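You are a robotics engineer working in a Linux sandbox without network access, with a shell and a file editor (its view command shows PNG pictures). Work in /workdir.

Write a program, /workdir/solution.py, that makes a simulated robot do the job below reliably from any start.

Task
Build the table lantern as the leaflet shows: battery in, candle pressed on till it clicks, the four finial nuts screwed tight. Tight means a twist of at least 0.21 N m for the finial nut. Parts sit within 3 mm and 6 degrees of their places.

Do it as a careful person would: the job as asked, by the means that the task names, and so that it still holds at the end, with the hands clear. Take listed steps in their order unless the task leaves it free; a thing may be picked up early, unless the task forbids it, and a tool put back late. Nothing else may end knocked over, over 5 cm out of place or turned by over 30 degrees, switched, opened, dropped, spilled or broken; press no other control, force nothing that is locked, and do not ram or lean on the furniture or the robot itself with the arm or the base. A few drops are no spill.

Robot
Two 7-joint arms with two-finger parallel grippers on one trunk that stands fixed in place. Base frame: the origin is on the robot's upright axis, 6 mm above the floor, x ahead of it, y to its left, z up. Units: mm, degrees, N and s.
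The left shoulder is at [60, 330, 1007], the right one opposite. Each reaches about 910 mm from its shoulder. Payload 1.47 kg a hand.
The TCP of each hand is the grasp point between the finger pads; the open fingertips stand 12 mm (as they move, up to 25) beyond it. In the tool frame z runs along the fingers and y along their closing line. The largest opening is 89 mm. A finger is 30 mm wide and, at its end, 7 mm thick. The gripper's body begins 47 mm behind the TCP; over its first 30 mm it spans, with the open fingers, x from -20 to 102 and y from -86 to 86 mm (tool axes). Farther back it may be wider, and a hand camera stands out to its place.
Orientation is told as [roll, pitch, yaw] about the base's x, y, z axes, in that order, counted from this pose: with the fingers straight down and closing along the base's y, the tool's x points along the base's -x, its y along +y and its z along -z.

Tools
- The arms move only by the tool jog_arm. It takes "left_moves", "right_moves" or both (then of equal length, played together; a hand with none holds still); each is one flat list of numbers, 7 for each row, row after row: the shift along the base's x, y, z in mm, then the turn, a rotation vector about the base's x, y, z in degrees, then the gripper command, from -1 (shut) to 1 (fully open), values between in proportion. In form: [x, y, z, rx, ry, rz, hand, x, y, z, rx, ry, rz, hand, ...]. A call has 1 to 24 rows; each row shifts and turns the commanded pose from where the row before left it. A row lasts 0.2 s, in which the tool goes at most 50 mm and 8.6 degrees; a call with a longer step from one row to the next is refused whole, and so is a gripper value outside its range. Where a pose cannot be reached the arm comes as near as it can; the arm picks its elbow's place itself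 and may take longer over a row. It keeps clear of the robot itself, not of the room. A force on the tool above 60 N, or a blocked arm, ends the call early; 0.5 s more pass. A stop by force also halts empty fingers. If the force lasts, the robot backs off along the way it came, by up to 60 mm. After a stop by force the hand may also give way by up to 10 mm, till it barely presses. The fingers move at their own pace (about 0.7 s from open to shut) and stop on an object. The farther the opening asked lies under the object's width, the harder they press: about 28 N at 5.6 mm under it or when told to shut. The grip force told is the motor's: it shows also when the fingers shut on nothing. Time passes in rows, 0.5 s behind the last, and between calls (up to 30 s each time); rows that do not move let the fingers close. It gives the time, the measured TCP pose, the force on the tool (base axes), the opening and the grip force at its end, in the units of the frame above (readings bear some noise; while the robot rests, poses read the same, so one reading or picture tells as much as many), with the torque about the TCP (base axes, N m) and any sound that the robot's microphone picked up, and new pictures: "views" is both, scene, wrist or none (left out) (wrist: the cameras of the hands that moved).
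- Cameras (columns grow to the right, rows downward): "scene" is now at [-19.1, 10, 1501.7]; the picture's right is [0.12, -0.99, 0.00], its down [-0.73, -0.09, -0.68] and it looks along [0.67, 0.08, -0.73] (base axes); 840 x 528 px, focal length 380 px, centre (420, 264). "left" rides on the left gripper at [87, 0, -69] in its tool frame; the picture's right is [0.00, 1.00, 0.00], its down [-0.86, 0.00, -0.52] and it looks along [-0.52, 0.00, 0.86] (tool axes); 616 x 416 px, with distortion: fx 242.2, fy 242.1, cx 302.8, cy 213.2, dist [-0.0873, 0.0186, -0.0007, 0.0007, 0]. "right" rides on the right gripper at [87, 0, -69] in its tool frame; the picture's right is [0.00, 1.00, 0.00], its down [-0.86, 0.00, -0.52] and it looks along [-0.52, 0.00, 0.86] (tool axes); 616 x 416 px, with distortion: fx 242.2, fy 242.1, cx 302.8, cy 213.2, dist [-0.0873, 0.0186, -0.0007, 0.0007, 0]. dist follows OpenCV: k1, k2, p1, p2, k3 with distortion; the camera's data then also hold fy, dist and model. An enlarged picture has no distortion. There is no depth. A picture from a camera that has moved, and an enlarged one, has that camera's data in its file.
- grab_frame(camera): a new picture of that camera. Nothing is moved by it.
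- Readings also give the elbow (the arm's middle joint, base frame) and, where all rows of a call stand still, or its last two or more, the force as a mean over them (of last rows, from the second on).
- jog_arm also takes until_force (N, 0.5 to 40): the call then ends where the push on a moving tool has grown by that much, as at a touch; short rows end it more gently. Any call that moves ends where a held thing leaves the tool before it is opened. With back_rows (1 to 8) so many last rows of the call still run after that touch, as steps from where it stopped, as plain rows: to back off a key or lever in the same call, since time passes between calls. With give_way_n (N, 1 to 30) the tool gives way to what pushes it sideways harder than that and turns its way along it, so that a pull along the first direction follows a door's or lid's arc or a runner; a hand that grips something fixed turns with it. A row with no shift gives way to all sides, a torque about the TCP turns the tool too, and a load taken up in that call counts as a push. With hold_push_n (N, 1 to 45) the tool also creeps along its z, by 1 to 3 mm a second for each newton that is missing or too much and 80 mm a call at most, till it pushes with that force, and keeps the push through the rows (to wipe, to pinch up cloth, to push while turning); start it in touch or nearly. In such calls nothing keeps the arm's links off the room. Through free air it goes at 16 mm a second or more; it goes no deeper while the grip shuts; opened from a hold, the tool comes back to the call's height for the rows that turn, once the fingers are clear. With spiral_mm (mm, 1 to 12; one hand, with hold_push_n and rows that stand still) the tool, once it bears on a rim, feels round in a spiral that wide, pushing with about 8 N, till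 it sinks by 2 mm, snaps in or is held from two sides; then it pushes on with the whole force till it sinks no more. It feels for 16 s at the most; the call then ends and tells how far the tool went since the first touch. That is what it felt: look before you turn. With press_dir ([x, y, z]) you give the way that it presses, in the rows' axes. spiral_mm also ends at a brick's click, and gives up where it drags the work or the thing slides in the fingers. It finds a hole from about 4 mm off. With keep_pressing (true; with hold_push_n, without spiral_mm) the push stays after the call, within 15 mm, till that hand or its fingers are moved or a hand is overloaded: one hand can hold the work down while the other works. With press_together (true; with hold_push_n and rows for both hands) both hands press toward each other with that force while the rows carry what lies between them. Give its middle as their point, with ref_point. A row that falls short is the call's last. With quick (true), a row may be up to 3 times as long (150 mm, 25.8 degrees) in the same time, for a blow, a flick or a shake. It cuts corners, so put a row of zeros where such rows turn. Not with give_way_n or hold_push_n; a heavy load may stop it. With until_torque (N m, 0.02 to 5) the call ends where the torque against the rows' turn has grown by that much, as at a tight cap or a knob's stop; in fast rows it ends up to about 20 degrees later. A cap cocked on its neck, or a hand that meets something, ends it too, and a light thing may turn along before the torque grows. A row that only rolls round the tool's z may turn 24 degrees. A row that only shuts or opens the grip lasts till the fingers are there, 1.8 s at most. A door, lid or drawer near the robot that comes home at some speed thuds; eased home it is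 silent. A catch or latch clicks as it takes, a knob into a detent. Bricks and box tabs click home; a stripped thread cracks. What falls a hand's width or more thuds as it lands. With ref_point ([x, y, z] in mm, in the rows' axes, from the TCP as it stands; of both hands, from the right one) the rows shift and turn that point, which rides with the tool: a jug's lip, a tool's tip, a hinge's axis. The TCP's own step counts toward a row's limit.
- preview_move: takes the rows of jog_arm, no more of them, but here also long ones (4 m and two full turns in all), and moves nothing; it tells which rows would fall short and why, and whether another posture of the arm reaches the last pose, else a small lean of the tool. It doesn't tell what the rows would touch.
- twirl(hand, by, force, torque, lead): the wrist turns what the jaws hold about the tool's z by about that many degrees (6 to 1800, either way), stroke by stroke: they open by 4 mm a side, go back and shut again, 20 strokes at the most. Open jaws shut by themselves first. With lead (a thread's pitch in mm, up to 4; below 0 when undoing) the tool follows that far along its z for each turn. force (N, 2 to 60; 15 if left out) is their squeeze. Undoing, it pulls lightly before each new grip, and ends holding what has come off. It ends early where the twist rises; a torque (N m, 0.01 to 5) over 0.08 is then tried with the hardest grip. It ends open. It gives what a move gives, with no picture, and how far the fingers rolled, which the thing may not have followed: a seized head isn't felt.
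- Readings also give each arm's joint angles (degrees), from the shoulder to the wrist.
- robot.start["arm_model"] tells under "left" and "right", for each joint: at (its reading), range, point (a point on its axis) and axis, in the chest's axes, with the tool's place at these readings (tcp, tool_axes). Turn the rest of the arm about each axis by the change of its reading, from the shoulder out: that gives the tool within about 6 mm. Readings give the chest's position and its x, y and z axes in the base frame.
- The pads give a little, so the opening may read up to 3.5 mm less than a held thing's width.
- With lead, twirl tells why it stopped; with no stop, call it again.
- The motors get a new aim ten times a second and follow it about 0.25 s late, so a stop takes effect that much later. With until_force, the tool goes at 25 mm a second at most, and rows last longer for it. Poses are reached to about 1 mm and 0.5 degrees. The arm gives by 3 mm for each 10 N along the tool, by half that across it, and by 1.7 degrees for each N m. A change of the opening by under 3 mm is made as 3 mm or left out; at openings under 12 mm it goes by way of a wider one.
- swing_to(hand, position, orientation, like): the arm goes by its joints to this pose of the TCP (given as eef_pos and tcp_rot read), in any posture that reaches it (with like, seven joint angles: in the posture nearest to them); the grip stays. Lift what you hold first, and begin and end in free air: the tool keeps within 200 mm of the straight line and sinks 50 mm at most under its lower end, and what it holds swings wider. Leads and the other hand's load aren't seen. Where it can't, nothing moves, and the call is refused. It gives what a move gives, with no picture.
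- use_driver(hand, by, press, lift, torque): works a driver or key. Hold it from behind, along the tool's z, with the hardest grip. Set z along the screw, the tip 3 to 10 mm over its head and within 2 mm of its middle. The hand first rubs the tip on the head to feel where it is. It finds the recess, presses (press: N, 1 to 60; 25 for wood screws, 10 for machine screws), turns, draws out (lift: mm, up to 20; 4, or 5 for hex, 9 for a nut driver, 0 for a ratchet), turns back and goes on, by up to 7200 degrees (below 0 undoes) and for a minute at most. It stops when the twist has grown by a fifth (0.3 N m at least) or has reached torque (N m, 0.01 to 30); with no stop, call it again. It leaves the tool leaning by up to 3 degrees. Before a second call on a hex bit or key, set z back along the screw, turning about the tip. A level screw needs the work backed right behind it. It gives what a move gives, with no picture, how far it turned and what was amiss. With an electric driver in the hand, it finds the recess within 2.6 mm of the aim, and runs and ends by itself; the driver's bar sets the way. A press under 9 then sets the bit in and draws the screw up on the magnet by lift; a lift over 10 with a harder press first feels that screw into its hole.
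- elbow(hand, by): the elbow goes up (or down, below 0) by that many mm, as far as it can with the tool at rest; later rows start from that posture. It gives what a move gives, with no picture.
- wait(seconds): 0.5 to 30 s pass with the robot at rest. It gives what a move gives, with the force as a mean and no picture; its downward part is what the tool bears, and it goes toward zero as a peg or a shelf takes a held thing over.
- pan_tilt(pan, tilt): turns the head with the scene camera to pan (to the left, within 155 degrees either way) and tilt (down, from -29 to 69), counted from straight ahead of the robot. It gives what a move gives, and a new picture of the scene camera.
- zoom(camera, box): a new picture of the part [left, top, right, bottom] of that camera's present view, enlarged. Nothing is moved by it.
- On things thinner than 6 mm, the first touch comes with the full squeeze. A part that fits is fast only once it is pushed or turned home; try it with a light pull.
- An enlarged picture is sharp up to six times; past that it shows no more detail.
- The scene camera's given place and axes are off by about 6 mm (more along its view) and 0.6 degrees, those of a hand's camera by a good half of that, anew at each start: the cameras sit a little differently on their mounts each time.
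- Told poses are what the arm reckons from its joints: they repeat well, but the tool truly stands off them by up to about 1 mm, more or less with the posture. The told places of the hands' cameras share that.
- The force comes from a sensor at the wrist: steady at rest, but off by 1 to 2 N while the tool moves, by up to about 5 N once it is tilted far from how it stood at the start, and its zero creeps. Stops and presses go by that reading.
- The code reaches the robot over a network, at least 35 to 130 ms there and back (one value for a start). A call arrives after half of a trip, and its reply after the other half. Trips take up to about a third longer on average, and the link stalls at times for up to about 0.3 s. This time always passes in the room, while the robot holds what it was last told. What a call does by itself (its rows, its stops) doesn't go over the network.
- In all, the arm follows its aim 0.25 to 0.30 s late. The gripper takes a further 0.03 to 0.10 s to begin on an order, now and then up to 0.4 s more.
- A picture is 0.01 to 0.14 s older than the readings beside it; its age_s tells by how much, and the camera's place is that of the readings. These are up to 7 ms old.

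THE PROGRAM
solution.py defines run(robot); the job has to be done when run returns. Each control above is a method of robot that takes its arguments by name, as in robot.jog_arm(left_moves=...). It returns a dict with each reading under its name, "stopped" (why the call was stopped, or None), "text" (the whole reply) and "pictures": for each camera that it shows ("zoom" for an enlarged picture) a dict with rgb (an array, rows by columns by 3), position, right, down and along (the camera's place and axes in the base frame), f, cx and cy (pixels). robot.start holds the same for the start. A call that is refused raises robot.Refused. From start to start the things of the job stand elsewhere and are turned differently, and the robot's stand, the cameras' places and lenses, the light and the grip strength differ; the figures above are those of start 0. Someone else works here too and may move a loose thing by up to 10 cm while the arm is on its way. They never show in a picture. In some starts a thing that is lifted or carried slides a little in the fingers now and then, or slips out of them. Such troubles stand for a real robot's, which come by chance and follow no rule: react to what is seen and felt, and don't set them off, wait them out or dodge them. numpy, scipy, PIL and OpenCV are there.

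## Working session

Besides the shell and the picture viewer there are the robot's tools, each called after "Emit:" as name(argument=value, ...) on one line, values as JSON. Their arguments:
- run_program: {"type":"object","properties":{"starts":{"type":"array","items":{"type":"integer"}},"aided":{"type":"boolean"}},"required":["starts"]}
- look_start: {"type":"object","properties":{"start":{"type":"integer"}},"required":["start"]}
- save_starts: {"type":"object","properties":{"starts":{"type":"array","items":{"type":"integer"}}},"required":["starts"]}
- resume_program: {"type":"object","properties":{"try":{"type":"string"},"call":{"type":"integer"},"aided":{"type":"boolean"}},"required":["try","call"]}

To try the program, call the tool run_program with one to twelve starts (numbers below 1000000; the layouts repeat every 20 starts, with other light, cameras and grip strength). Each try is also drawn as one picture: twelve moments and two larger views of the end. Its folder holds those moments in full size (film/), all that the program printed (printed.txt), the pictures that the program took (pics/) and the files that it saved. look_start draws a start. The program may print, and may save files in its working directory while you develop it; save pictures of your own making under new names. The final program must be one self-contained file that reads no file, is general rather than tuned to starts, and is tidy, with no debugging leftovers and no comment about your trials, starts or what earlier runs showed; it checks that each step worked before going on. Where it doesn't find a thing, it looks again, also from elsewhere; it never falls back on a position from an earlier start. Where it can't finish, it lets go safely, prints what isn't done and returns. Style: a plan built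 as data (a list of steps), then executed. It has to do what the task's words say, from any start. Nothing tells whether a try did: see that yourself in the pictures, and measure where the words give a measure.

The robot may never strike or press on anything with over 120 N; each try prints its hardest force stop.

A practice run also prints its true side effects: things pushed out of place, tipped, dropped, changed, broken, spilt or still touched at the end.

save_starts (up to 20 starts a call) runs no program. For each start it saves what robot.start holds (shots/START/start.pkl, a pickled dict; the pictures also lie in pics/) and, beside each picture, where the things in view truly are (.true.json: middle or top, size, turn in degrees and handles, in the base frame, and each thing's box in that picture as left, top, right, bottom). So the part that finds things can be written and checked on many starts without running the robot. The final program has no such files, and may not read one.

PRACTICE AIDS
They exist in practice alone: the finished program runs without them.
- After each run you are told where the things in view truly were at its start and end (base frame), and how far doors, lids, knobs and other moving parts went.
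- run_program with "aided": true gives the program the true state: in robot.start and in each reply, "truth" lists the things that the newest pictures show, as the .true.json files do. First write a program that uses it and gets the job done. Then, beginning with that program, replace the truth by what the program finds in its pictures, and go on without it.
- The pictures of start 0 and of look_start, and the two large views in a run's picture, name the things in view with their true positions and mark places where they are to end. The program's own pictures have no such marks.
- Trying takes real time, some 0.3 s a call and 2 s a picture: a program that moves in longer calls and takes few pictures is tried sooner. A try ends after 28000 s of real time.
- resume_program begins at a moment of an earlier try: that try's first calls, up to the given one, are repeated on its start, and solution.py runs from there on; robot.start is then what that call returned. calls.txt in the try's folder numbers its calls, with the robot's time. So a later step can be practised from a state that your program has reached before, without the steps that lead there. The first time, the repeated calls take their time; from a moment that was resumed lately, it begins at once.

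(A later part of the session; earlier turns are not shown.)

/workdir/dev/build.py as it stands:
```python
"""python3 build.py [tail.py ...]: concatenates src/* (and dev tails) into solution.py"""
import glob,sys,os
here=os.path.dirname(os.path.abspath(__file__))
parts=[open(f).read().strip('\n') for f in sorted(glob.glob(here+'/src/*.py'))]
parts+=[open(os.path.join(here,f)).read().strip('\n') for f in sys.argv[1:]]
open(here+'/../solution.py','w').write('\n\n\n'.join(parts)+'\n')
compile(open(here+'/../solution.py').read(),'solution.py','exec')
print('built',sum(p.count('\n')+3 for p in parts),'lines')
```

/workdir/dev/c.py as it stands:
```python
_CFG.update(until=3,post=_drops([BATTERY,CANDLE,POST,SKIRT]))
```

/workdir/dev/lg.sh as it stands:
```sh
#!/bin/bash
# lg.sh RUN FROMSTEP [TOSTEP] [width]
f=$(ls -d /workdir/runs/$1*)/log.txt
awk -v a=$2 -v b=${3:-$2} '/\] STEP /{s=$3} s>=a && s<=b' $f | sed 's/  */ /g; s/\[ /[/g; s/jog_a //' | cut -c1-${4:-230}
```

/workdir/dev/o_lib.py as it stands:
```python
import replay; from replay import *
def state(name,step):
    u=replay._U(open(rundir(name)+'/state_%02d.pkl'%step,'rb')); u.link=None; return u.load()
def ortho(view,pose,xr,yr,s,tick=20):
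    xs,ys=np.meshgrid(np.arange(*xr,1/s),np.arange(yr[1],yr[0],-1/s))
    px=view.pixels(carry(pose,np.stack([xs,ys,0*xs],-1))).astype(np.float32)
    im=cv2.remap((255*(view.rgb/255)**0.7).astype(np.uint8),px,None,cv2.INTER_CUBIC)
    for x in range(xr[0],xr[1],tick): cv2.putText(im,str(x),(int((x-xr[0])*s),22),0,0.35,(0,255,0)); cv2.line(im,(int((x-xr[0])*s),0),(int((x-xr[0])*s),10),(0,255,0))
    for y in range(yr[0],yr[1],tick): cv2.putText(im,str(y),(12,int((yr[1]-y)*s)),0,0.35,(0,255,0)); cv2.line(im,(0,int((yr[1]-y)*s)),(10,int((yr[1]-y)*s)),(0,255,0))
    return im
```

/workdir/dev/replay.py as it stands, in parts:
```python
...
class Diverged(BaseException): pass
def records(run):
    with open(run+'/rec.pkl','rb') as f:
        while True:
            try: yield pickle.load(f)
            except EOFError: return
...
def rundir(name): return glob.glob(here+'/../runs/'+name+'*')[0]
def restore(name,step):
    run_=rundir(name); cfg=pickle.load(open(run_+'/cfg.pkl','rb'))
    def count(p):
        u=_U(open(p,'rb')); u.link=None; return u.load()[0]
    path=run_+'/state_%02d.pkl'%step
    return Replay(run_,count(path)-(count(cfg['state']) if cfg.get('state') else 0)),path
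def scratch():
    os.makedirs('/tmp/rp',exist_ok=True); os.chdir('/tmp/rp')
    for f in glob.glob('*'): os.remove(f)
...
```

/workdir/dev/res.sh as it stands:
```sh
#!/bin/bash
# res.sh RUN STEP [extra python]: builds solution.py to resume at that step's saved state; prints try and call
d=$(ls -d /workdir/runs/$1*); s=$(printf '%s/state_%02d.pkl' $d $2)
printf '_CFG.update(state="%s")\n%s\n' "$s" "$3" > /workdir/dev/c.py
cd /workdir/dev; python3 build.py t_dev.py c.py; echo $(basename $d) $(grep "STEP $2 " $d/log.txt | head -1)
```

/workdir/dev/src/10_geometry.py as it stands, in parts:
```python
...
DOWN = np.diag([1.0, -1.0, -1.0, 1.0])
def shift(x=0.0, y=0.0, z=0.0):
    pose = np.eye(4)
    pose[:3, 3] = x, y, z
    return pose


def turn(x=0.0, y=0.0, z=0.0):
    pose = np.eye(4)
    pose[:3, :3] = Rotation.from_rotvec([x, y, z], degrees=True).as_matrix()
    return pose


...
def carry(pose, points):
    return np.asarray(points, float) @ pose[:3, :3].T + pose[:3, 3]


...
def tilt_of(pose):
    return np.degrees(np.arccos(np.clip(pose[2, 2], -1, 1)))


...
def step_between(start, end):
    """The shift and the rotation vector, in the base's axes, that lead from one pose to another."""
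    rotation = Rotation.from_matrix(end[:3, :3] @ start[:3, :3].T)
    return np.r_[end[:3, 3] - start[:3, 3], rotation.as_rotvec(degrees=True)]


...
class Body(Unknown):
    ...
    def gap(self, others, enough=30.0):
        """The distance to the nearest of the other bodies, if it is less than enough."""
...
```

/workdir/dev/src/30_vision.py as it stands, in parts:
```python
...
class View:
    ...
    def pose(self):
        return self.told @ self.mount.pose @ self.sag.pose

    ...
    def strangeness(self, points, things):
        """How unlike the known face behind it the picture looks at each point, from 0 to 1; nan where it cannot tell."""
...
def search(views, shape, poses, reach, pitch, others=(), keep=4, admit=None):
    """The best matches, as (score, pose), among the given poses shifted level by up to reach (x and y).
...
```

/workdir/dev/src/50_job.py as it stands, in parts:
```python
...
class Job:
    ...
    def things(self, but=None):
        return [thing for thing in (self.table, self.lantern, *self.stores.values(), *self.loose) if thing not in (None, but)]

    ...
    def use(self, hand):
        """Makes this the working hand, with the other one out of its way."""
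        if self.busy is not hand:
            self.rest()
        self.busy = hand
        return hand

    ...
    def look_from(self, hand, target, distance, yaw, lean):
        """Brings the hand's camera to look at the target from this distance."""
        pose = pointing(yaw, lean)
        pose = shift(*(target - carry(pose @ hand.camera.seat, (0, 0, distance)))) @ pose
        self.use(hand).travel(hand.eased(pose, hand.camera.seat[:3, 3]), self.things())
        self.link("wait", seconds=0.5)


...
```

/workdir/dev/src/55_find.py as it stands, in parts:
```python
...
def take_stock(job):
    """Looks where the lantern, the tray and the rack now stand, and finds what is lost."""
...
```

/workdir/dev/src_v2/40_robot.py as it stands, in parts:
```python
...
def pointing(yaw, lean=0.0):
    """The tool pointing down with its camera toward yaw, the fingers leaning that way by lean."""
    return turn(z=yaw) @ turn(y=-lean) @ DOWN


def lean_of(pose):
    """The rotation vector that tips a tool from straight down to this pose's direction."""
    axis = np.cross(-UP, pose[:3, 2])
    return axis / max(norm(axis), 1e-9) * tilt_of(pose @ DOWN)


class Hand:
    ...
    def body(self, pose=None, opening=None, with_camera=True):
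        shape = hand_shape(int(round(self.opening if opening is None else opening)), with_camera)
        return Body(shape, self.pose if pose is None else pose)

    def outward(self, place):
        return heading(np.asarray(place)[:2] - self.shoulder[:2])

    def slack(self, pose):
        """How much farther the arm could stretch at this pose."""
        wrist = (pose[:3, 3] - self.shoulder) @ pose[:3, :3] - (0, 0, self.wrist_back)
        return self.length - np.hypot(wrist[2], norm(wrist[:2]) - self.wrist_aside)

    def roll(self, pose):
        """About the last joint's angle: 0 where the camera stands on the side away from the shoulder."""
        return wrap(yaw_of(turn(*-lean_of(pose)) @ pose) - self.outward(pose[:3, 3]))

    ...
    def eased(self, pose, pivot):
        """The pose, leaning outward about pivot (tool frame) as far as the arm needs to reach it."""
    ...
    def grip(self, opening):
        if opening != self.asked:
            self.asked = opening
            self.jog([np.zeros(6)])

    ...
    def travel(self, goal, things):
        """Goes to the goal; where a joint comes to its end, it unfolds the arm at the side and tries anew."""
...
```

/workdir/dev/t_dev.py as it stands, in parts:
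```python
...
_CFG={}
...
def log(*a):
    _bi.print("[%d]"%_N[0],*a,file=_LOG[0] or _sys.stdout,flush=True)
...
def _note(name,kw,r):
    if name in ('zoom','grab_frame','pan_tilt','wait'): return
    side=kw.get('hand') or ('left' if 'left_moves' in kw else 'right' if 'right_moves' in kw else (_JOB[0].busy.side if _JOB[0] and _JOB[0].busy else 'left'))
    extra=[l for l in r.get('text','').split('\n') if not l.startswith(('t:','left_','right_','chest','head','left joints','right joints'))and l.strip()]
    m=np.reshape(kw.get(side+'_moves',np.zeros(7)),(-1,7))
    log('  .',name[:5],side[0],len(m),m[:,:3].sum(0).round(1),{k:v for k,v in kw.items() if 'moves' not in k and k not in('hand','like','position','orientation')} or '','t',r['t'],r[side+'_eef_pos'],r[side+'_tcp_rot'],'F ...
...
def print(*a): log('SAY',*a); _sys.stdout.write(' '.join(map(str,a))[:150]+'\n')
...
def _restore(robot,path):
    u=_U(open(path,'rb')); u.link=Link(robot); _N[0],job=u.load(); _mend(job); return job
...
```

```bash
cd /workdir/dev && ./lg.sh 038_start1 32 32 250 | grep -v "guess" | head -70 | cut -c1-250; ./lg.sh 038_start0 34 34 330 | grep -v guess | tail -22 | head -12
```

```text
[204] STEP 32 hunt
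[205] . l 18 [-296.8 102.4 97.8] t 299.9 [409.7, 429.8, 1096.4] [-0.2, -33.1, -69.7] F [0.3, -1.1, 0.1] w 12.2 
[206] . swing l 1 [0. 0. 0.] t 300.9 [409.9, 429.4, 1096.9] [-0.1, -33.1, -69.9] F [0.2, -0.9, 0.5] w 12.2 
[207] . l 1 [0. 0. 0.] t 302.3 [410.0, 429.6, 1097.3] [-0.1, -33.1, -70.0] F [0.1, -1.0, 0.4] w 88.3 
[211] track lantern (12, 6) sup 0.73 [0.77 0.64 0.7 ] [579.95 13.93 746.92 -0. 0. 2.83] moved [-0.14 -0.07 0.02 -0. 0. -0.01]
[215] track body (12, 6) sup 0.74 [0.66 0.58 0.58] [655.93 313.21 747.15 0. -0. -1.01] moved [0.32 -0.19 0.25 0. -0. -0.39]
[219] track body (12, 6) sup 0.61 [0.37 0.54 0.43] [673.35 -313.19 747.76 -0. -0. 5.26] moved [0.22 0.35 0.86 -0. -0. -0.06]
[224] . l 24 [305.5 -155.5 -56.3] t 316.1 [714.6, 274.1, 1041.3] [1.4, 10.8, 116.9] F [0.6, -0.1, 0.9] w 88.3 
[225] . l 1 [12.7 -6.5 -2.3] t 316.9 [727.6, 266.9, 1040.0] [0.2, 10.2, 109.8] F [0.4, -0.5, 0.6] w 88.3 
[228] . l 12 [-29.8 59.5 6.4] t 321.1 [696.8, 327.7, 1045.2] [0.0, 24.9, 179.8] F [-0.3, -0.4, 0.1] w 88.3 
[230] best body 1 sup 0.29 [0.23 0.2 0.29 0.26] moved [10.17 12.79 3.62 8.67 -3.54 0.01]
[230] best body 1 sup 0.23 [0.22 0.2 0.08 0.16] moved [4.49 5.85 -4.83 0.39 -3.73 0. ]
[230] best body 1 sup 0.29 [0.21 0.23 0.08 0.26] moved [1.43 -1.3 6.14 2.32 0.55 0. ]
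[230] best body 1 sup 0.26 [0.25 0.18 0.16 0.22] moved [3.35 -4.67 3.67 -5.1 -2.03 -0. ]
[230] best body 1 sup 0.24 [0.28 0.19 0.2 0.23] moved [-11.21 1.54 -0.4 2.89 -0.36 0. ]
[230] best body 1 sup 0.21 [0.25 0.18 0.19 0.19] moved [-5.33 1.31 2.34 3.16 -1.39 0. ]
[230] best body 1 sup 0.26 [0.21 0.21 0.15 0.28] moved [-11.19 6.13 -1.96 9.5 5.94 0.01]
[230] best body 1 sup 0.31 [0.27 0.17 0.11 0.31] moved [3.83 -2.48 -0.78 3.99 1.24 -0. ]
[230] best body 1 sup 0.30 [0.3 0.15 0.11 0.25] moved [6.38 -4.37 0.98 -1.47 -1.99 -0. ]
[230] best body 1 sup 0.30 [0.25 0.18 0.08 0.22] moved [2.3 -4.56 3.62 -5.32 -0.72 -0. ]
[230] best body 1 sup 0.24 [0.22 0.22 0.13 0.23] moved [-4.81 10.1 1.37 10.97 -3.33 0. ]
[230] best body 1 sup 0.35 [0.21 0.2 0.28 0.55] moved [-2.2 3.65 -0.19 15.65 2.8 -0. ]
[234] best body 6 sup 0.33 [0.38 0.2 0.23] moved [-3.61 2.76 5.69 6.67 -0.87 0. ]
[238] best body 5 sup 0.33 [0.37 0.28 0.18] moved [-24.06 4.93 14.52 17.78 29.43 2.84]
[242] best body 5 sup 0.32 [0.27 0.28 0.63] moved [-0.48 -4.3 2.37 -1.87 -0.69 -0. ]
[243] . l 18 [-287.3 102.6 51.4] t 336.3 [408.7, 430.2, 1098.2] [-0.2, -32.9, -69.9] F [0.2, -0.9, 0.6] w 88.3 
[244] . swing l 1 [0. 0. 0.] t 337.2 [410.4, 429.5, 1096.9] [-0.2, -32.8, -70.1] F [0.1, -1.0, 0.9] w 88.3 
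[249] . l 24 [389.9 -203.3 -54.5] t 344.2 [799.6, 227.4, 1041.9] [-12.1, 34.5, 125.3] F [-0.1, -1.3, 0.7] w 88.3 
[250] . l 4 [70.9 -37. -9.9] t 345.6 [870.6, 192.9, 1032.7] [-31.1, 23.9, 95.6] F [-0.4, -0.8, 0.9] w 89.0 
[253] . l 12 [-73.6 72.9 13.6] t 350.5 [797.2, 262.8, 1045.8] [-0.3, 24.8, 174.6] F [-0.1, -0.6, 0.2] w 88.3 
[256] . l 18 [-387.3 167.1 51.2] t 358.8 [409.6, 430.6, 1096.4] [0.1, -32.7, -69.8] F [0.5, -1.2, 0.7] w 88.3 
[257] . swing l 1 [0. 0. 0.] t 360.0 [409.7, 430.0, 1097.0] [0.1, -32.7, -69.8] F [0.4, -1.0, 0.6] w 89.0 
[262] . l 24 [201.7 -219.4 -56. ] t 366.8 [612.0, 212.0, 1041.9] [0.8, 10.5, 109.8] F [0.3, -0.2, 0.2] w 89.0 
[263] . l 1 [8.4 -9.1 -2.3] t 367.6 [620.5, 203.2, 1038.4] [-0.3, 9.6, 102.9] F [0.4, -0.3, 0.1] w 88.3 
[266] . l 12 [-23.7 61. 7.2] t 371.8 [595.5, 264.2, 1046.7] [0.1, 25.2, 172.9] F [-0.1, -0.6, 0.2] w 88.3 
[268] best body 1 sup 0.28 [0.22 0.14 0.31 0.4 ] moved [-3.26 -2.6 -2.85 -1.82 14.57 -0.01]
[268] best body 1 sup 0.21 [0.17 0.12 0.23 0.21] moved [-14.55 3.97 4.52 7.61 13.09 0.01]
[268] best body 1 sup 0.34 [0.25 0.2 0.07 0.42] moved [7.98 -0.81 11.69 9.88 -3.86 -0. ]
[268] best body 1 sup 0.20 [0.22 0.24 0.29 0.17] moved [7.53 -1.92 -2.71 -5.21 1.52 0. ]
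[268] best body 1 sup 0.22 [0.24 0.13 0.11 0.18] moved [-9.58 -8.08 5.16 -6.65 1.56 -0. ]
[268] best body 1 sup 0.20 [0.26 0.09 0.17 0.18] moved [-9.78 5.28 3.56 2.19 13.59 -0. ]
[268] best body 1 sup 0.34 [0.24 0.17 0.15 0.32] moved [0.71 13.62 -8.67 15.43 -0.27 0. ]
[268] best body 1 sup 0.25 [0.22 0.1 0.21 0.27] moved [7.73 8.38 -6.15 7.85 -3.2 -0.01]
[268] best body 1 sup 0.27 [0.19 0.18 0.85 0.28] moved [-3.49 -7.14 -4.39 -1.88 10.11 0. ]
[268] best body 1 sup 0.36 [0.25 0.23 0.25 0.43] moved [-5.55 6.96 -2.56 6.83 6.1 -0.01]
[268] best body 1 sup 0.20 [0.21 0.12 0.19 0.26] moved [-3.62 8.57 1.42 5.04 3.32 -0. ]
[268] best body 1 sup 0.21 [0.15 0.14 0.14 0.24] moved [-10.89 7.11 0.91 4.47 16.07 -0. ]
[272] best body 5 sup 0.38 [0.29 0.15 0.23] moved [1. 0.74 2.2 3.08 0.58 -0. ]
[276] best body 8 sup 0.42 [0.4 0.21 0.25] moved [-1.43 -12. 1.14 -19.09 8.35 11.77]
[280] best body 3 sup 0.39 [0.36 0.2 0.29] moved [11.93 -5.12 62.06 -84.35 -135.27 -5.35]
[281] . l 17 [-185.8 165.8 50.2] t 386.7 [410.5, 430.0, 1097.5] [0.1, -33.2, -70.1] F [0.4, -0.6, 1.0] w 88.3 
[282] . swing l 1 [0. 0. 0.] t 387.7 [409.7, 429.9, 1097.1] [0.2, -33.2, -70.3] F [0.4, -0.8, 0.8] w 88.3 
[287] . l 24 [428.4 31. -50.9] t 394.5 [840.1, 460.8, 1046.7] [-22.6, 40.6, 135.4] F [-0.2, -1.2, 0.6] w 88.3 
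[288] . l 4 [71.4 5.2 -8.5] t 395.9 [910.9, 466.3, 1038.9] [-44.0, 27.7, 108.7] F [-0.4, -1.1, 0.9] w 88.3 
[291] . l 13 [-114.4 44.4 7.6] t 400.2 [797.0, 510.1, 1045.9] [-0.1, 25.1, -166.1] F [-0.2, -0.2, 0.0] w 88.3 
[293] best body 1 sup 0.34 [0.31 0. 0.1 0.45] moved [-0.81 2.06 -1.12 -2.49 2.41 -0. ]
[293] best body 1 sup 0.36 [0.24 0. 0.11 0.51] moved [-2.74 -3.88 -2.64 -7.41 6.26 -0.01]
[293] best body 1 sup 0.31 [0.27 0. 0.12 0.38] moved [3.69 3.41 -5.9 8.07 -4.02 0.01]
[293] best body 1 sup 0.30 [0.34 0. 0.18 0.35] moved [2.51 7.15 -0.7 -1.37 -3.23 0. ]
[293] best body 1 sup 0.32 [0.38 0. 0.1 0.41] moved [0.75 1.47 -0.64 -2.16 0.31 0. ]
[293] best body 1 sup 0.32 [0.31 0. 0.15 0.42] moved [6.75 12.68 5.48 3.43 -0.78 0. ]
[293] best body 1 sup 0.33 [0.29 0. 0.16 0.25] moved [8.49 3.14 4.38 -3.93 -6.86 -0. ]
[293] best body 1 sup 0.32 [0.31 0. 0.17 0.24] moved [10.48 8.25 4.55 -0.76 -8.68 -0.01]
[293] best body 1 sup 0.32 [0.3 0. 0.15 0.39] moved [9.96 2.41 4.19 -0.42 -0.39 0. ]
[293] best body 1 sup 0.43 [0.36 0. 0.24 0. ] moved [4.18 5.7 -1.72 3.77 1.02 -0. ]
[293] best body 1 sup 0.34 [0.41 0. 0.15 0.44] moved [5.8 -1.85 -1.68 -7.53 -7.48 -0.01]
[293] best body 1 sup 0.36 [0.32 0. 0.17 0.41] moved [0.07 -7.59 -6.28 3.71 -3.57 -0. ]
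[297] best body 1 sup 0.34 [0.24 0.27 0.21] moved [3.58 1.95 0.94 -0.24 0.1 0. ]
[301] best body 5 sup 0.32 [0.45 0.26 0.14] moved [10.27 12.48 -3.23 7.31 -3.42 -16.7 ]
[305] best body 4 sup 0.30 [0.35 0.26 0.15] moved [-3.37 1.41 -1.71 2.71 3.44 0. ]
[382] . l 11 [182.8 -195.8 -24.2] t 512.1 [866.9, -59.8, 1036.4] [-59.4, 32.4, 67.6] F [2.5, -3.9, 4.7] w 88.4 left hand out of reach, approached as far as the arm can: row 11 (row 11: the arm is stretched; short by 11.0 mm and 3.0 degrees)
[383] . l 24 [-363.8 390. 48.2] t 518.2 [504.2, 328.5, 1083.4] [34.0, -18.8, -124.7] F [2.1, -2.1, 2.8] w 88.4 
[384] . l 11 [-93.1 99.8 12.3] t 521.0 [410.4, 428.8, 1095.5] [0.0, -33.0, -69.9] F [2.0, -1.9, 2.1] w 88.4 
[385] . swing l 1 [0. 0. 0.] t 521.8 [410.3, 429.6, 1096.6] [-0.2, -33.0, -69.9] F [2.0, -1.9, 2.2] w 88.4 
[386] . l 24 [282.3 -302.5 -37.4] t 528.0 [691.9, 128.2, 1059.8] [26.6, 45.5, 167.5] F [2.4, -2.8, 4.4] w 88.4 
[387] . l 11 [182.7 -195.7 -24.2] t 531.5 [867.0, -59.7, 1037.3] [-59.5, 32.3, 67.1] F [2.5, -3.6, 5.4] w 88.4 left hand out of reach, approached as far as the arm can: row 11 (row 11: the arm is stretched; short by 11.0 mm and 3.0 degrees)
[387] MISSED 34 post the left hand does not get to its place
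[388] . l 1 [0. 0. 5.] t 532.4 [868.0, -58.3, 1042.1] [-68.7, 32.4, 62.4] F [2.3, -4.3, 6.1] w 88.4 
[389] . l 1 [0. 0. 0.] t 534.3 [867.4, -59.8, 1042.4] [-68.9, 32.4, 62.3] F [2.2, -3.6, 6.6] w 38.4 
[390] . l 24 [-230.7 262.4 -113.1] t 539.7 [636.7, 202.2, 927.8] [0.0, -0.3, -165.1] F [0.1, -0.5, -0.6] w 38.4 
[394] track post (8, 5) sup 0.78 [0.75 0.75 0.76] [636.6 202.6 742.97 0. -0. 15.12] moved [-0.11 0.08 -0.3 0. -0. 0.07]
[395] . l 12 [-0.4 0.8 -50.4] {'until_force': 5} t 544.4 [637.3, 202.6, 878.2] [-0.1, 0.1, -164.8] F [0.1, -0.2, -0.3] w 38.4 
```

View /workdir/runs/038_start1/film.png

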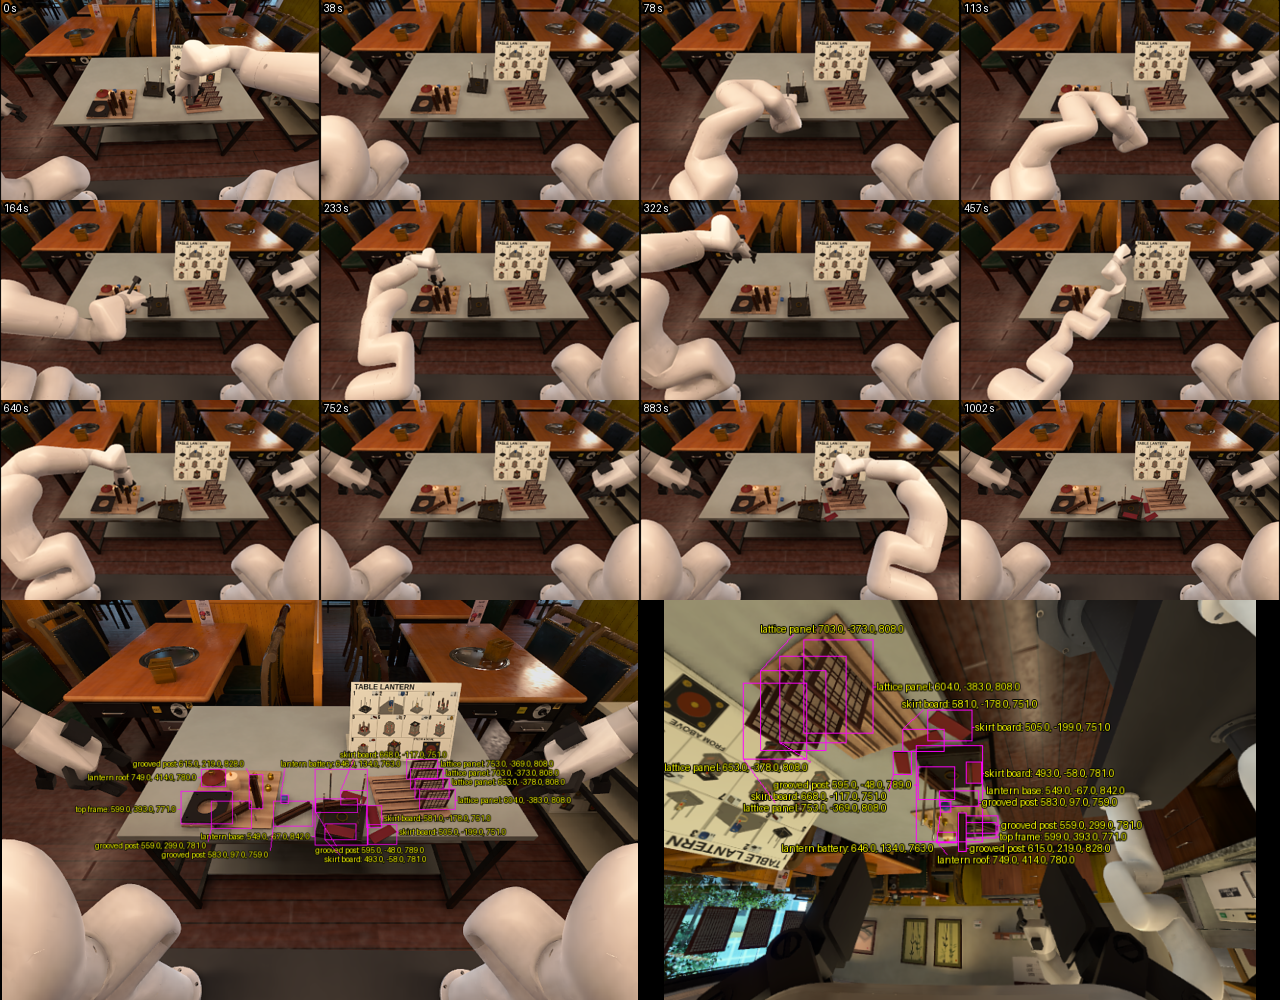

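```bash
cd /workdir/dev && cat joints.py; cat > /tmp/a.py <<'E'
import sys; sys.path.insert(0,'/workdir/dev')
from o_lib import *
n,job=state('038_start1',32); h=job.hands[0]
class L: reading={}
h.link=L
for i,(nm,k,r) in enumerate(records(rundir('038_start1'))):
    if 243<=i<=342 and nm in('jog_arm','swing_to') and ('left_moves' in k or k.get('hand')=='left'):
        L.reading=r; log(i,nm[:3],np.array(r['left_eef_pos']).round(),np.array(r['left_joint angles']).round(),np.array(r['left_elbow']).round(),'slack %.0f roll %.0f tilt %.0f'%(h.slack(h.pose),h.roll(h.pose),tilt_of(h.pose@DOWN)),str(r['stopped'])[:40])
E
python3 /tmp/a.py
```

```text
import pickle,glob,sys,numpy as np
np.set_printoptions(precision=0,suppress=True,linewidth=200)
run,side,a,b=sys.argv[1],sys.argv[2],int(sys.argv[3]),int(sys.argv[4])
f=open(glob.glob('/workdir/runs/'+run+'*')[0]+'/rec.pkl','rb'); i=-1; last=None
while True:
    try: n,k,r=pickle.load(f)
    except EOFError: break
    i+=1
    if i==0 and 'arm_model' in r: print(r['arm_model'][side]['range'])
    if side+'_joint angles' in r and a<=i<=b:
        j=np.array(r[side+'_joint angles'])
        if last is None or abs(j-last).max()>float(sys.argv[5] if len(sys.argv)>5 else 12):
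            print(i,n[:5],j,np.array(r[side+'_eef_pos']),np.array(r[side+'_tcp_rot']),'elb',np.array(r[side+'_elbow'])); last=j
[0] 243 jog [ 409.  430. 1098.] [-50. -20.  11. 119.  34.  93.  68.] [  36.  285. 1300.] slack 222 roll 94 tilt 33 None
[0] 244 swi [ 410.  430. 1097.] [-61. -20.  20. 118.  37.  95.  65.] [  49.  273. 1299.] slack 222 roll 94 tilt 33 None
[0] 249 jog [ 800.  227. 1042.] [-21.  37.  36.  74.  -6.  42. -44.] [ 269.  375. 1214.] slack 62 roll -43 tilt 36 None
[0] 250 jog [ 871.  193. 1033.] [ -6.  58.  34.  40. -17.  50. -66.] [ 333.  328. 1127.] slack 8 roll -68 tilt 38 None
[0] 253 jog [ 797.  263. 1046.] [ -4.  38.  16.  61. -12.  58.   5.] [ 279.  332. 1208.] slack 36 roll -0 tilt 25 None
[0] 256 jog [ 410.  431. 1096.] [-38. -19.   1. 119.  32.  90.  70.] [  23.  300. 1301.] slack 224 roll 94 tilt 33 None
[0] 257 swi [ 410.  430. 1097.] [-60. -21.  19. 118.  37.  95.  66.] [  47.  272. 1299.] slack 224 roll 94 tilt 33 None
[0] 262 jog [ 612.  212. 1042.] [-28.  17.  43.  90.  -2.  72. -57.] [ 185.  356. 1276.] slack 107 roll -58 tilt 11 None
[0] 263 jog [ 620.  203. 1038.] [-26.  20.  43.  87.  -6.  74. -61.] [ 199.  357. 1269.] slack 97 roll -64 tilt 10 None
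[0] 266 jog [ 596.  264. 1047.] [-30.  -8.  36. 120.   7.  42.  -5.] [  79.  305. 1303.] slack 216 roll -0 tilt 25 None
[0] 281 jog [ 410.  430. 1098.] [-50. -19.  11. 119.  35.  93.  68.] [  37.  286. 1300.] slack 223 roll 94 tilt 33 None
[0] 282 swi [ 410.  430. 1097.] [-59. -20.  18. 118.  36.  95.  65.] [  46.  275. 1299.] slack 223 roll 94 tilt 33 None
[0] 287 jog [ 840.  461. 1047.] [-32.  41.  30.  70.   0.  31. -52.] [ 267.  429. 1197.] slack 53 roll -46 tilt 45 None
[0] 288 jog [ 911.  466. 1039.] [-22.  62.  29.  38. -10.  35. -73.] [ 330.  410. 1105.] slack 5 roll -69 tilt 50 None
[0] 291 jog [ 797.  510. 1046.] [-17.  43.   7.  51.  -6.  61.   2.] [ 290.  394. 1185.] slack 20 roll 0 tilt 25 None
[0] 306 jog [ 409.  430. 1097.] [-36. -19.  -0. 119.  31.  91.  71.] [  22.  303. 1301.] slack 223 roll 94 tilt 33 None
[0] 307 swi [ 410.  430. 1097.] [-61. -20.  19. 118.  37.  95.  65.] [  48.  273. 1299.] slack 224 roll 94 tilt 33 None
[0] 312 jog [ 636.  462. 1042.] [-42.  22.  33.  82.  -2.  75. -56.] [ 190.  410. 1263.] slack 82 roll -58 tilt 11 None
[0] 313 jog [ 645.  462. 1040.] [-41.  24.  33.  79.  -4.  75. -62.] [ 198.  414. 1257.] slack 76 roll -64 tilt 10 None
[0] 316 jog [ 596.  510. 1047.] [-43.  -1.  24. 114.   1.  42.  -1.] [ 105.  343. 1301.] slack 194 roll 0 tilt 25 None
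[0] 331 jog [ 409.  429. 1097.] [-54. -20.  14. 119.  35.  94.  67.] [  40.  280. 1300.] slack 224 roll 94 tilt 33 None
[0] 332 swi [ 410.  430. 1097.] [-60. -20.  19. 118.  37.  95.  66.] [  48.  273. 1299.] slack 223 roll 94 tilt 33 None
[0] 337 jog [ 695.  110. 1070.] [-26.  17.  46. 104.  38.  24. -41.] [ 183.  348. 1277.] slack 164 roll -6 tilt 51 None
[0] 338 jog [ 859.  -68. 1063.] [  26.  108.  174.   36.  -56.   12. -176.] [323. 198. 964.] slack 10 roll -75 tilt 113 stopped in row 18 (left hand): the arm w
[0] 339 jog [ 859.  -68. 1067.] [  25.  108.  174.   36.  -56.   12. -175.] [324. 198. 965.] slack 10 roll -75 tilt 113 None
[0] 340 jog [ 859.  -68. 1068.] [  25.  108.  174.   37.  -56.   12. -175.] [324. 198. 965.] slack 10 roll -75 tilt 113 None
[0] 341 jog [ 595.  177. 1112.] [-34.  -9.  46. 110.  16.  48. -12.] [  75.  295. 1302.] slack 179 roll -1 tilt 29 None
[0] 342 jog [547. 220. 947.] [-36.  -4.  49. 128.  -0.  40.  13.] [  95.  306. 1302.] slack 252 roll 12 tilt 15 None
```

```bash
cd /workdir/dev && cat > o_hunt.py <<'E'
"""o_hunt.py RUN STEP: replays take_stock of a drop test; pictures of the strangeness go to /tmp/m.png"""
import replay; from replay import *
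import time
robot,path=restore(sys.argv[1],int(sys.argv[2])); scratch()
job=replay._restore(robot,path); replay._JOB[0]=job
orig=replay.strange_room
def sr(views,things,corner,size,cell):
    t=time.time(); room=orig(views,things,corner,size,cell); log('room %.1f s'%(time.time()-t)); ims=[]
    for v in views:
        l,c=np.indices((v.size[1]//2,v.size[0]//2)); pts=carry(v.pose,np.dstack([(np.dstack([c,l])*2+.5-v.centre)/v.focal,np.ones(l.shape)])*100)
        o=v.strangeness(pts.reshape(-1,3),things).reshape(l.shape)
        b=cv2.applyColorMap((np.nan_to_num(o)*255).astype(np.uint8),cv2.COLORMAP_JET)[...,::-1]*np.isfinite(o)[...,None]
        ims.append(np.concatenate([cv2.resize(v.rgb.astype(np.uint8),(400,260)),cv2.resize(b,(400,260))],1))
    top=cv2.applyColorMap((room.max(2)[::-1,::-1]*255).astype(np.uint8),cv2.COLORMAP_JET)[...,::-1]
    ims.append(np.pad(cv2.resize(top,(260,260)),((0,0),(0,540),(0,0)))); ims+=[0*ims[0]]*(len(ims)%2)
    cv2.imwrite('/tmp/m.png',np.concatenate([np.concatenate(ims[i:i+2],1) for i in range(0,len(ims),2)])[...,::-1]); replay.strange_room=orig
    return room
replay.strange_room=sr
sa=replay.search_area
def once(*a):
    t=time.time(); log('RESULT',sa(*a),time.time()-t); raise Diverged('done')
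replay.search_area=once
try: take_stock(job)
except Diverged as e: log(e)
E
python3 o_hunt.py 038_start1 32 | grep -E "guess|room|RESULT"
```

```text
[230] room 1.5 s
[230] guess 0.46 [605.13 377.71 792.13] [-0.71 -0.7  -0.04]
[230] guess 0.45 [588.03 394.91 792.49] [-0.73  0.68  0.09]
[230] guess 0.45 [607.42 391.49 795.95] [-0.91 -0.42  0.  ]
[230] guess 0.44 [609.65 392.29 792.45] [-0.71 -0.7  -0.05]
[230] guess 0.44 [607.3  384.59 796.66] [-0.98 -0.19 -0.01]
[230] guess 0.44 [605.88 381.56 795.64] [-0.95 -0.3  -0.02]
[230] guess 0.44 [608.37 386.33 796.67] [-0.98 -0.2  -0.03]
[230] guess 0.44 [596.44 391.52 786.97] [-0.6   0.75 -0.28]
[230] guess 0.43 [596.27 388.01 786.47] [-0.64  0.72 -0.29]
[230] guess 0.43 [600.83 389.18 787.45] [-0.58  0.77 -0.25]
[230] guess 0.43 [606.15 382.77 796.33] [-1.    0.06 -0.01]
[230] guess 0.43 [597.09 393.   787.79] [-0.3   0.86 -0.42]
[242] RESULT False 6.891112565994263
```

View /tmp/m.png

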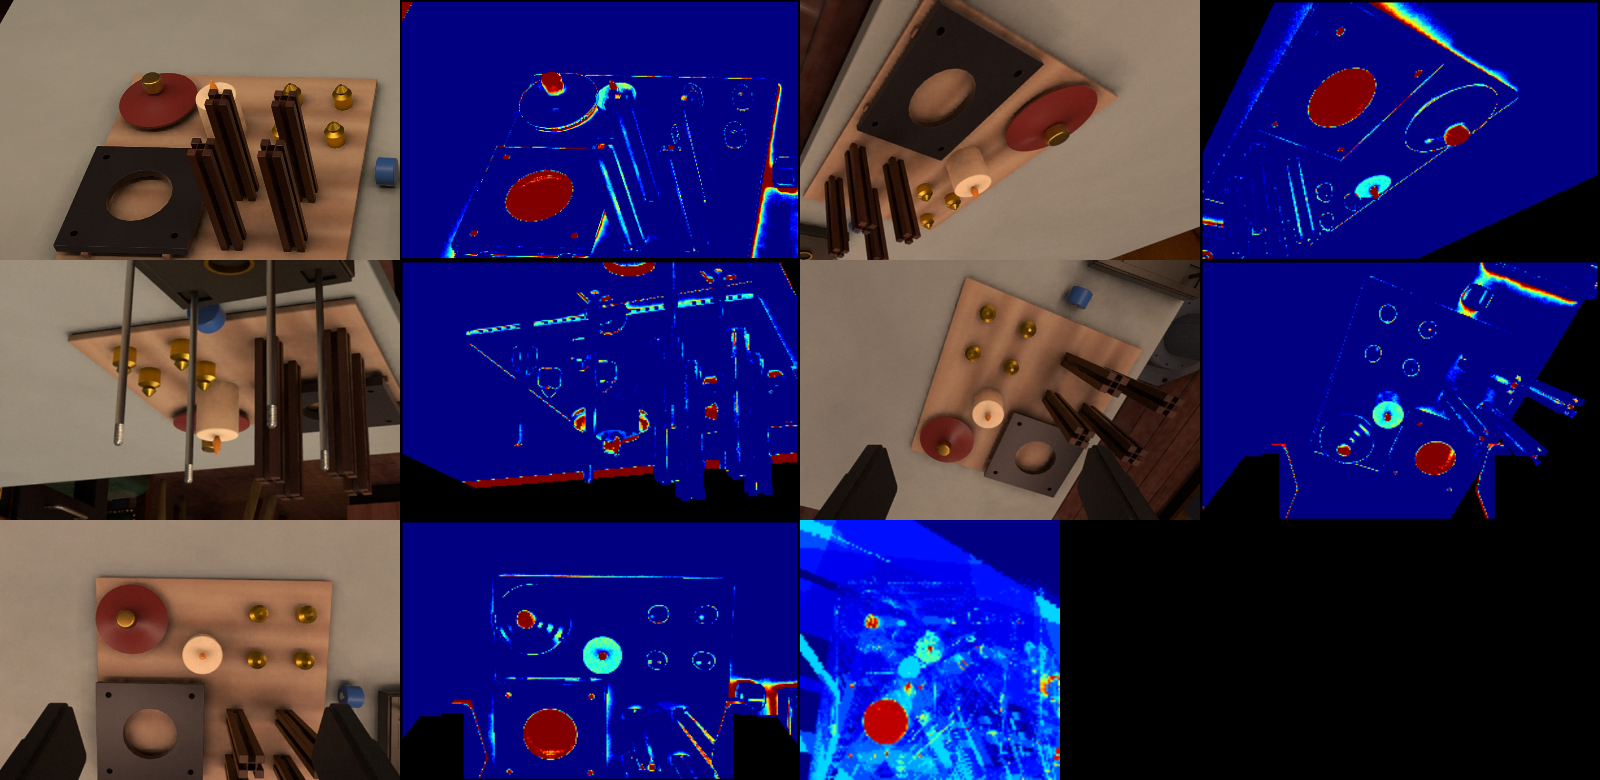

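```bash
cd /workdir/dev && python3 - <<'E'
p='src/50_job.py'; s=open(p).read()
s=s.replace('''        pose = pointing(yaw, lean)
        pose = shift(*(target - carry(pose @ hand.camera.seat, (0, 0, distance)))) @ pose
        self.use(hand).travel(hand.eased(pose, hand.camera.seat[:3, 3]), self.things())''','''        focus = carry(hand.camera.seat, (0, 0, distance))
        self.use(hand).travel(hand.eased(shift(*target) @ pointing(yaw, lean) @ shift(*-focus), focus), self.things())''')
open(p,'w').write(s)
E
cat > /tmp/x.py <<'E'
def _exp(job):
    hand=job.use(job.hands[1]); hand.grip(20); first=True
    start=shift(480,-280,900)@pointing(0); hand.travel(start,job.things())
    for y in (-100,-300,-500):
        for yaw in (-70,-45,-20,0,20,45,70):
            out=[]
            for cam in (90,-90):
                goal=job.table.pose@shift(-25,y,3)@pointing(yaw,90)@turn(z=cam)@shift(z=-24)
                for extra in (0,1):
                    ends=[np.r_[p[:3,3],lean_of(p),hand.roll(p)] for p in (hand.pose,goal)]; ends[1][6]-=360*extra*np.sign(ends[1][6])
                    poses=[shift(*row[:3])@turn(*row[3:6])@pointing(row[6]+hand.outward(row[:3])) for row in np.linspace(*ends,25)]
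                    r=job.link('preview_move',right_moves=[float(v) for a,b in zip(poses,poses[1:]) for v in (*step_between(a,b),-0.5)])
                    if first: log({k:v for k,v in r.items() if k not in('pictures','truth')}); first=False
                    log('PV',y,yaw,cam,'roll %.0f'%ends[1][6],'gap %.0f'%hand.body(goal,20).gap([job.table]),r['text'][:60].replace('\n',' '),'...',r['text'][-170:].replace('\n',' '))
_CFG.update(until=0,pre=_exp)
E
./res.sh 038_start1 31 "$(cat /tmp/x.py)"
```

```text
built 2029 lines
038_start1 [160] STEP 31 hunt
```

Emit:
resume_program(try="038_start1", call=160)

```text
start 1: the program ran to its end; ended at 253 s after 6 calls; force stops 0; side effects: none; picture: runs/039_start1/film.png
truly, at the start (base frame, mm): lantern base middle [793.0, 23.0, 842.0], turned -98.0 degrees; lantern battery middle [773.0, 326.0, 769.0], turned -91.0 degrees; grooved post middle [617.0, 284.0, 828.0], turned -91.0 degrees; skirt board middle [593.0, -259.0, 776.0], turned -85.0 degrees; lattice panel middle [604.0, -383.0, 808.0], turned -85.0 degrees; grooved post middle [616.0, 219.0, 828.0], turned -91.0 degrees; skirt board middle [643.0, -254.0, 776.0], turned -85.0 degrees; lattice panel middle [654.0, -378.0, 808.0], turned -85.0 degrees; grooved post middle [552.0, 285.0, 828.0], turned -91.0 degrees; skirt board middle [693.0, -250.0, 776.0], turned -85.0 degrees; lattice panel middle [704.0, -373.0, 808.0], turned -85.0 degrees; grooved post middle [551.0, 220.0, 828.0], turned -91.0 degrees; skirt board middle [742.0, -245.0, 776.0], turned -85.0 degrees; lattice panel middle [754.0, -369.0, 808.0], turned -85.0 degrees; top frame middle [599.0, 392.0, 771.0], turned -91.0 degrees; lantern roof middle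 [749.0, 414.0, 780.0], turned -91.0 degrees
truly, at the end (base frame, mm): lantern base middle [580.0, 14.0, 842.0], turned -87.0 degrees; lantern battery middle [671.0, 93.0, 759.0], turned 97.0 degrees; grooved post middle [617.0, 284.0, 828.0], turned -91.0 degrees; skirt board middle [593.0, -259.0, 776.0], turned -85.0 degrees; lattice panel middle [604.0, -383.0, 808.0], turned -85.0 degrees; grooved post middle [616.0, 219.0, 828.0], turned -91.0 degrees; skirt board middle [643.0, -254.0, 776.0], turned -85.0 degrees; grooved post middle [552.0, 285.0, 828.0], turned -91.0 degrees; skirt board middle [693.0, -250.0, 776.0], turned -85.0 degrees; grooved post middle [551.0, 220.0, 828.0], turned -91.0 degrees; skirt board middle [742.0, -245.0, 776.0], turned -85.0 degrees; lattice panel middle [754.0, -369.0, 808.0], turned -85.0 degrees; top frame middle [599.0, 392.0, 771.0], turned -91.0 degrees; lantern roof middle [749.0, 414.0, 780.0], turned -91.0 degrees; electric candle middle [708.0, 327.0, 797.0], turned -91.0 degrees; finial nut middle [696.0, 258.0, 773.0], turned -91.0 degrees
'hand','like','position','orientation')} or '','t',r['t'],r[side+'_eef_pos'],r[side+'_tcp_rot'],'F',r[side+'_contact_force'],'w',r[side+'_grip_width'],' | '.join(extra).replace("stopped in row","STOP").replace("the force on the tool changed by as much as was asked; the commanded pose now lies","")[:600])
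                                                                                                                                                                             ~^^^^^
KeyError: 't'
```

```bash
cd /workdir/runs/039*; grep -v "  \. " log.txt | head -1 | cut -c1-1500; grep PV log.txt | cut -d' ' -f3- | sed 's/the arm can follow//' | cut -c1-210 | awk 'NR<=30'
```

```text
[166] Traceback (most recent call last):
```

```bash
cd /workdir/dev && sed -i "s/if name in ('zoom','grab_frame','pan_tilt','wait'): return/if name in ('zoom','grab_frame','pan_tilt','wait','preview_move'): return/" t_dev.py && ./res.sh 038_start1 31 "$(cat /tmp/x.py)"
```

```text
built 2029 lines
038_start1 [160] STEP 31 hunt
```

Emit:
resume_program(try="038_start1", call=160)

```text
start 1: the program ran to its end; ended at 259 s after 89 calls; force stops 0; side effects: none; picture: runs/040_start1/film.png
truly, at the start (base frame, mm): lantern base middle [793.0, 23.0, 842.0], turned -98.0 degrees; lantern battery middle [773.0, 326.0, 769.0], turned -91.0 degrees; grooved post middle [617.0, 284.0, 828.0], turned -91.0 degrees; skirt board middle [593.0, -259.0, 776.0], turned -85.0 degrees; lattice panel middle [604.0, -383.0, 808.0], turned -85.0 degrees; grooved post middle [616.0, 219.0, 828.0], turned -91.0 degrees; skirt board middle [643.0, -254.0, 776.0], turned -85.0 degrees; lattice panel middle [654.0, -378.0, 808.0], turned -85.0 degrees; grooved post middle [552.0, 285.0, 828.0], turned -91.0 degrees; skirt board middle [693.0, -250.0, 776.0], turned -85.0 degrees; lattice panel middle [704.0, -373.0, 808.0], turned -85.0 degrees; grooved post middle [551.0, 220.0, 828.0], turned -91.0 degrees; skirt board middle [742.0, -245.0, 776.0], turned -85.0 degrees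; lattice panel middle [754.0, -369.0, 808.0], turned -85.0 degrees; top frame middle [599.0, 392.0, 771.0], turned -91.0 degrees; lantern roof middle [749.0, 414.0, 780.0], turned -91.0 degrees
truly, at the end (base frame, mm): lantern base middle [580.0, 14.0, 842.0], turned -87.0 degrees; lantern battery middle [671.0, 93.0, 759.0], turned 97.0 degrees; grooved post middle [617.0, 284.0, 828.0], turned -91.0 degrees; skirt board middle [593.0, -259.0, 776.0], turned -85.0 degrees; lattice panel middle [604.0, -383.0, 808.0], turned -85.0 degrees; grooved post middle [616.0, 219.0, 828.0], turned -91.0 degrees; skirt board middle [643.0, -254.0, 776.0], turned -85.0 degrees; lattice panel middle [654.0, -378.0, 808.0], turned -85.0 degrees; grooved post middle [552.0, 285.0, 828.0], turned -91.0 degrees; skirt board middle [693.0, -250.0, 776.0], turned -85.0 degrees; grooved post middle [551.0, 220.0, 828.0], turned -91.0 degrees; skirt board middle [742.0, -245.0, 776.0], turned -85.0 degrees; lattice panel middle [754.0, -369.0, 808.0], turned -85.0 degrees; top frame middle [599.0, 392.0, 771.0], turned -91.0 degrees; lantern roof middle [749.0, 414.0, 780.0], turned -91.0 degrees; electric candle middle [708.0, 327.0, 797.0], turned -91.0 degrees
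The lantern is built.
```

```bash
cd /workdir/runs/040*; grep -v "  \. " log.txt | head -1 | cut -c1-1200; grep PV log.txt | cut -d' ' -f3- | cut -c1-260 | awk 'NR<=8'
```

```text
[166] {'stopped': None, 'text': 'every row is in reach', 'every row is in reach': ''}
-100 -70 90 roll 167 gap 9 every row is in reach ... every row is in reach
-100 -70 90 roll -193 gap 9 right hand would fall short: row 23, 24 (row 23: joint 2, 7  ... and would fall short: row 23, 24 (row 23: joint 2, 7 at its end (1 is at the shoulder); short by 7.0 mm and 5.0 degrees; another posture of the arm reaches the last po
-100 -70 -90 roll -13 gap 0 every row is in reach ... every row is in reach
-100 -70 -90 roll 347 gap 0 right hand would fall short: row 18, 19, 20, 21, 22, 23, 24  ... t: row 18, 19, 20, 21, 22, 23, 24 (row 18: joint 7 at its end (1 is at the shoulder); short by 11.0 mm and 17.0 degrees; another posture of the arm reaches the last po
-100 -45 90 roll -168 gap 13 right hand would fall short: row 19, 20, 21, 22, 23, 24 (row ... ld fall short: row 19, 20, 21, 22, 23, 24 (row 19: the arm would meet the robot's body; short by 7.0 mm and 5.0 degrees; another posture of the arm reaches the last p
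-100 -45 90 roll 192 gap 13 every row is in reach ... every row is in reach
-100 -45 -90 roll 12 gap 11 every row is in reach ... every row is in reach
-100 -45 -90 roll -348 gap 11 right hand would fall short: row 13, 14, 15, 16, 17, 18, 19, ...  15, 16, 17, 18, 19, 20, 21, 22, 23, 24 (row 13: the arm would meet the robot's body; short by 10.0 mm and 13.0 degrees; another posture of the arm reaches the last 
```

```bash
cd /workdir/runs/040*; grep PV log.txt | python3 -c "
import sys,re
for l in sys.stdin:
    w=l.split(); 
    if abs(int(w[6]))>260: continue
    m=re.search(r'\(row (\d+): ([^;(]*)',l)
    print(*w[2:9], 'OK' if 'every row' in l else (m[1]+' '+m[2][-22:] if m else '?'))
" | paste - - | column -t -s$'\t'
```

```text
bash: column: command not found
```

```bash
cd /workdir/runs/040*; grep PV log.txt | python3 -c "
import sys,re
last=None
for l in sys.stdin:
    w=l.split(); 
    if abs(int(w[6]))>260: continue
    m=re.search(r'\(row (\d+): ([^;(]*)',l)
    if last!=w[2:4]: print(); print(*w[2:4],end=': '); last=w[2:4]
    print('roll',w[6],'g'+w[8], 'OK' if 'every row' in l else ('r'+m[1]+' '+m[2].replace('at its end','').replace('the arm would meet the robot','')[-12:] if m else '?'),end=' | ')
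"
```

```text
-100 -70: roll 167 g9 OK | roll -193 g9 r23  row 23, 24  | roll -13 g0 OK | 
-100 -45: roll -168 g13 r19 's body | roll 192 g13 OK | roll 12 g11 OK | 
-100 -20: roll -143 g19 r19 's body | roll 217 g19 OK | roll 37 g19 OK | 
-100 0: roll -122 g24 r21  22, 23, 24  | roll 238 g24 OK | roll 58 g24 OK | 
-100 20: roll -101 g19 OK | roll 259 g19 r24 ort: row 24  | roll 79 g19 OK | 
-100 45: roll -75 g11 OK | roll 105 g13 OK | roll -255 g13 OK | 
-100 70: roll -49 g0 OK | roll 131 g9 r24 ort: row 24  | roll -229 g9 OK | 
-300 -70: roll -169 g9 r24 ort: row 24  | roll 191 g9 OK | roll 11 g0 OK | 
-300 -45: roll -144 g13 r19 's body | roll 216 g13 OK | roll 36 g11 OK | 
-300 -20: roll -118 g19 r22  22, 23, 24  | roll 242 g19 OK | roll 62 g19 OK | 
-300 0: roll -96 g24 r22  row 22, 24  | roll 84 g24 OK | 
-300 20: roll -75 g19 OK | roll 105 g19 r22  22, 23, 24  | roll -255 g19 OK | 
-300 45: roll -49 g11 OK | roll 131 g13 OK | roll -229 g13 OK | 
-300 70: roll -23 g0 OK | roll 157 g9 r24 ort: row 24  | roll -203 g9 OK | 
-500 -70: roll -142 g9 r24 ort: row 24  | roll 218 g9 OK | roll 38 g0 OK | 
-500 -45: roll -115 g13 OK | roll 245 g13 OK | roll 65 g11 OK | 
-500 -20: roll -89 g19 r18 's body | roll 91 g19 OK | 
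-500 0: roll -68 g24 OK | roll 112 g24 r20  22, 23, 24  | roll -248 g24 OK | 
-500 20: roll -47 g19 OK | roll 133 g19 OK | roll -227 g19 OK | 
-500 45: roll -21 g11 OK | roll 159 g13 r24 ort: row 24  | roll -201 g13 OK | 
-500 70: roll 4 g0 OK | roll -176 g9 OK | roll 184 g9 r23  row 23, 24  | 
```

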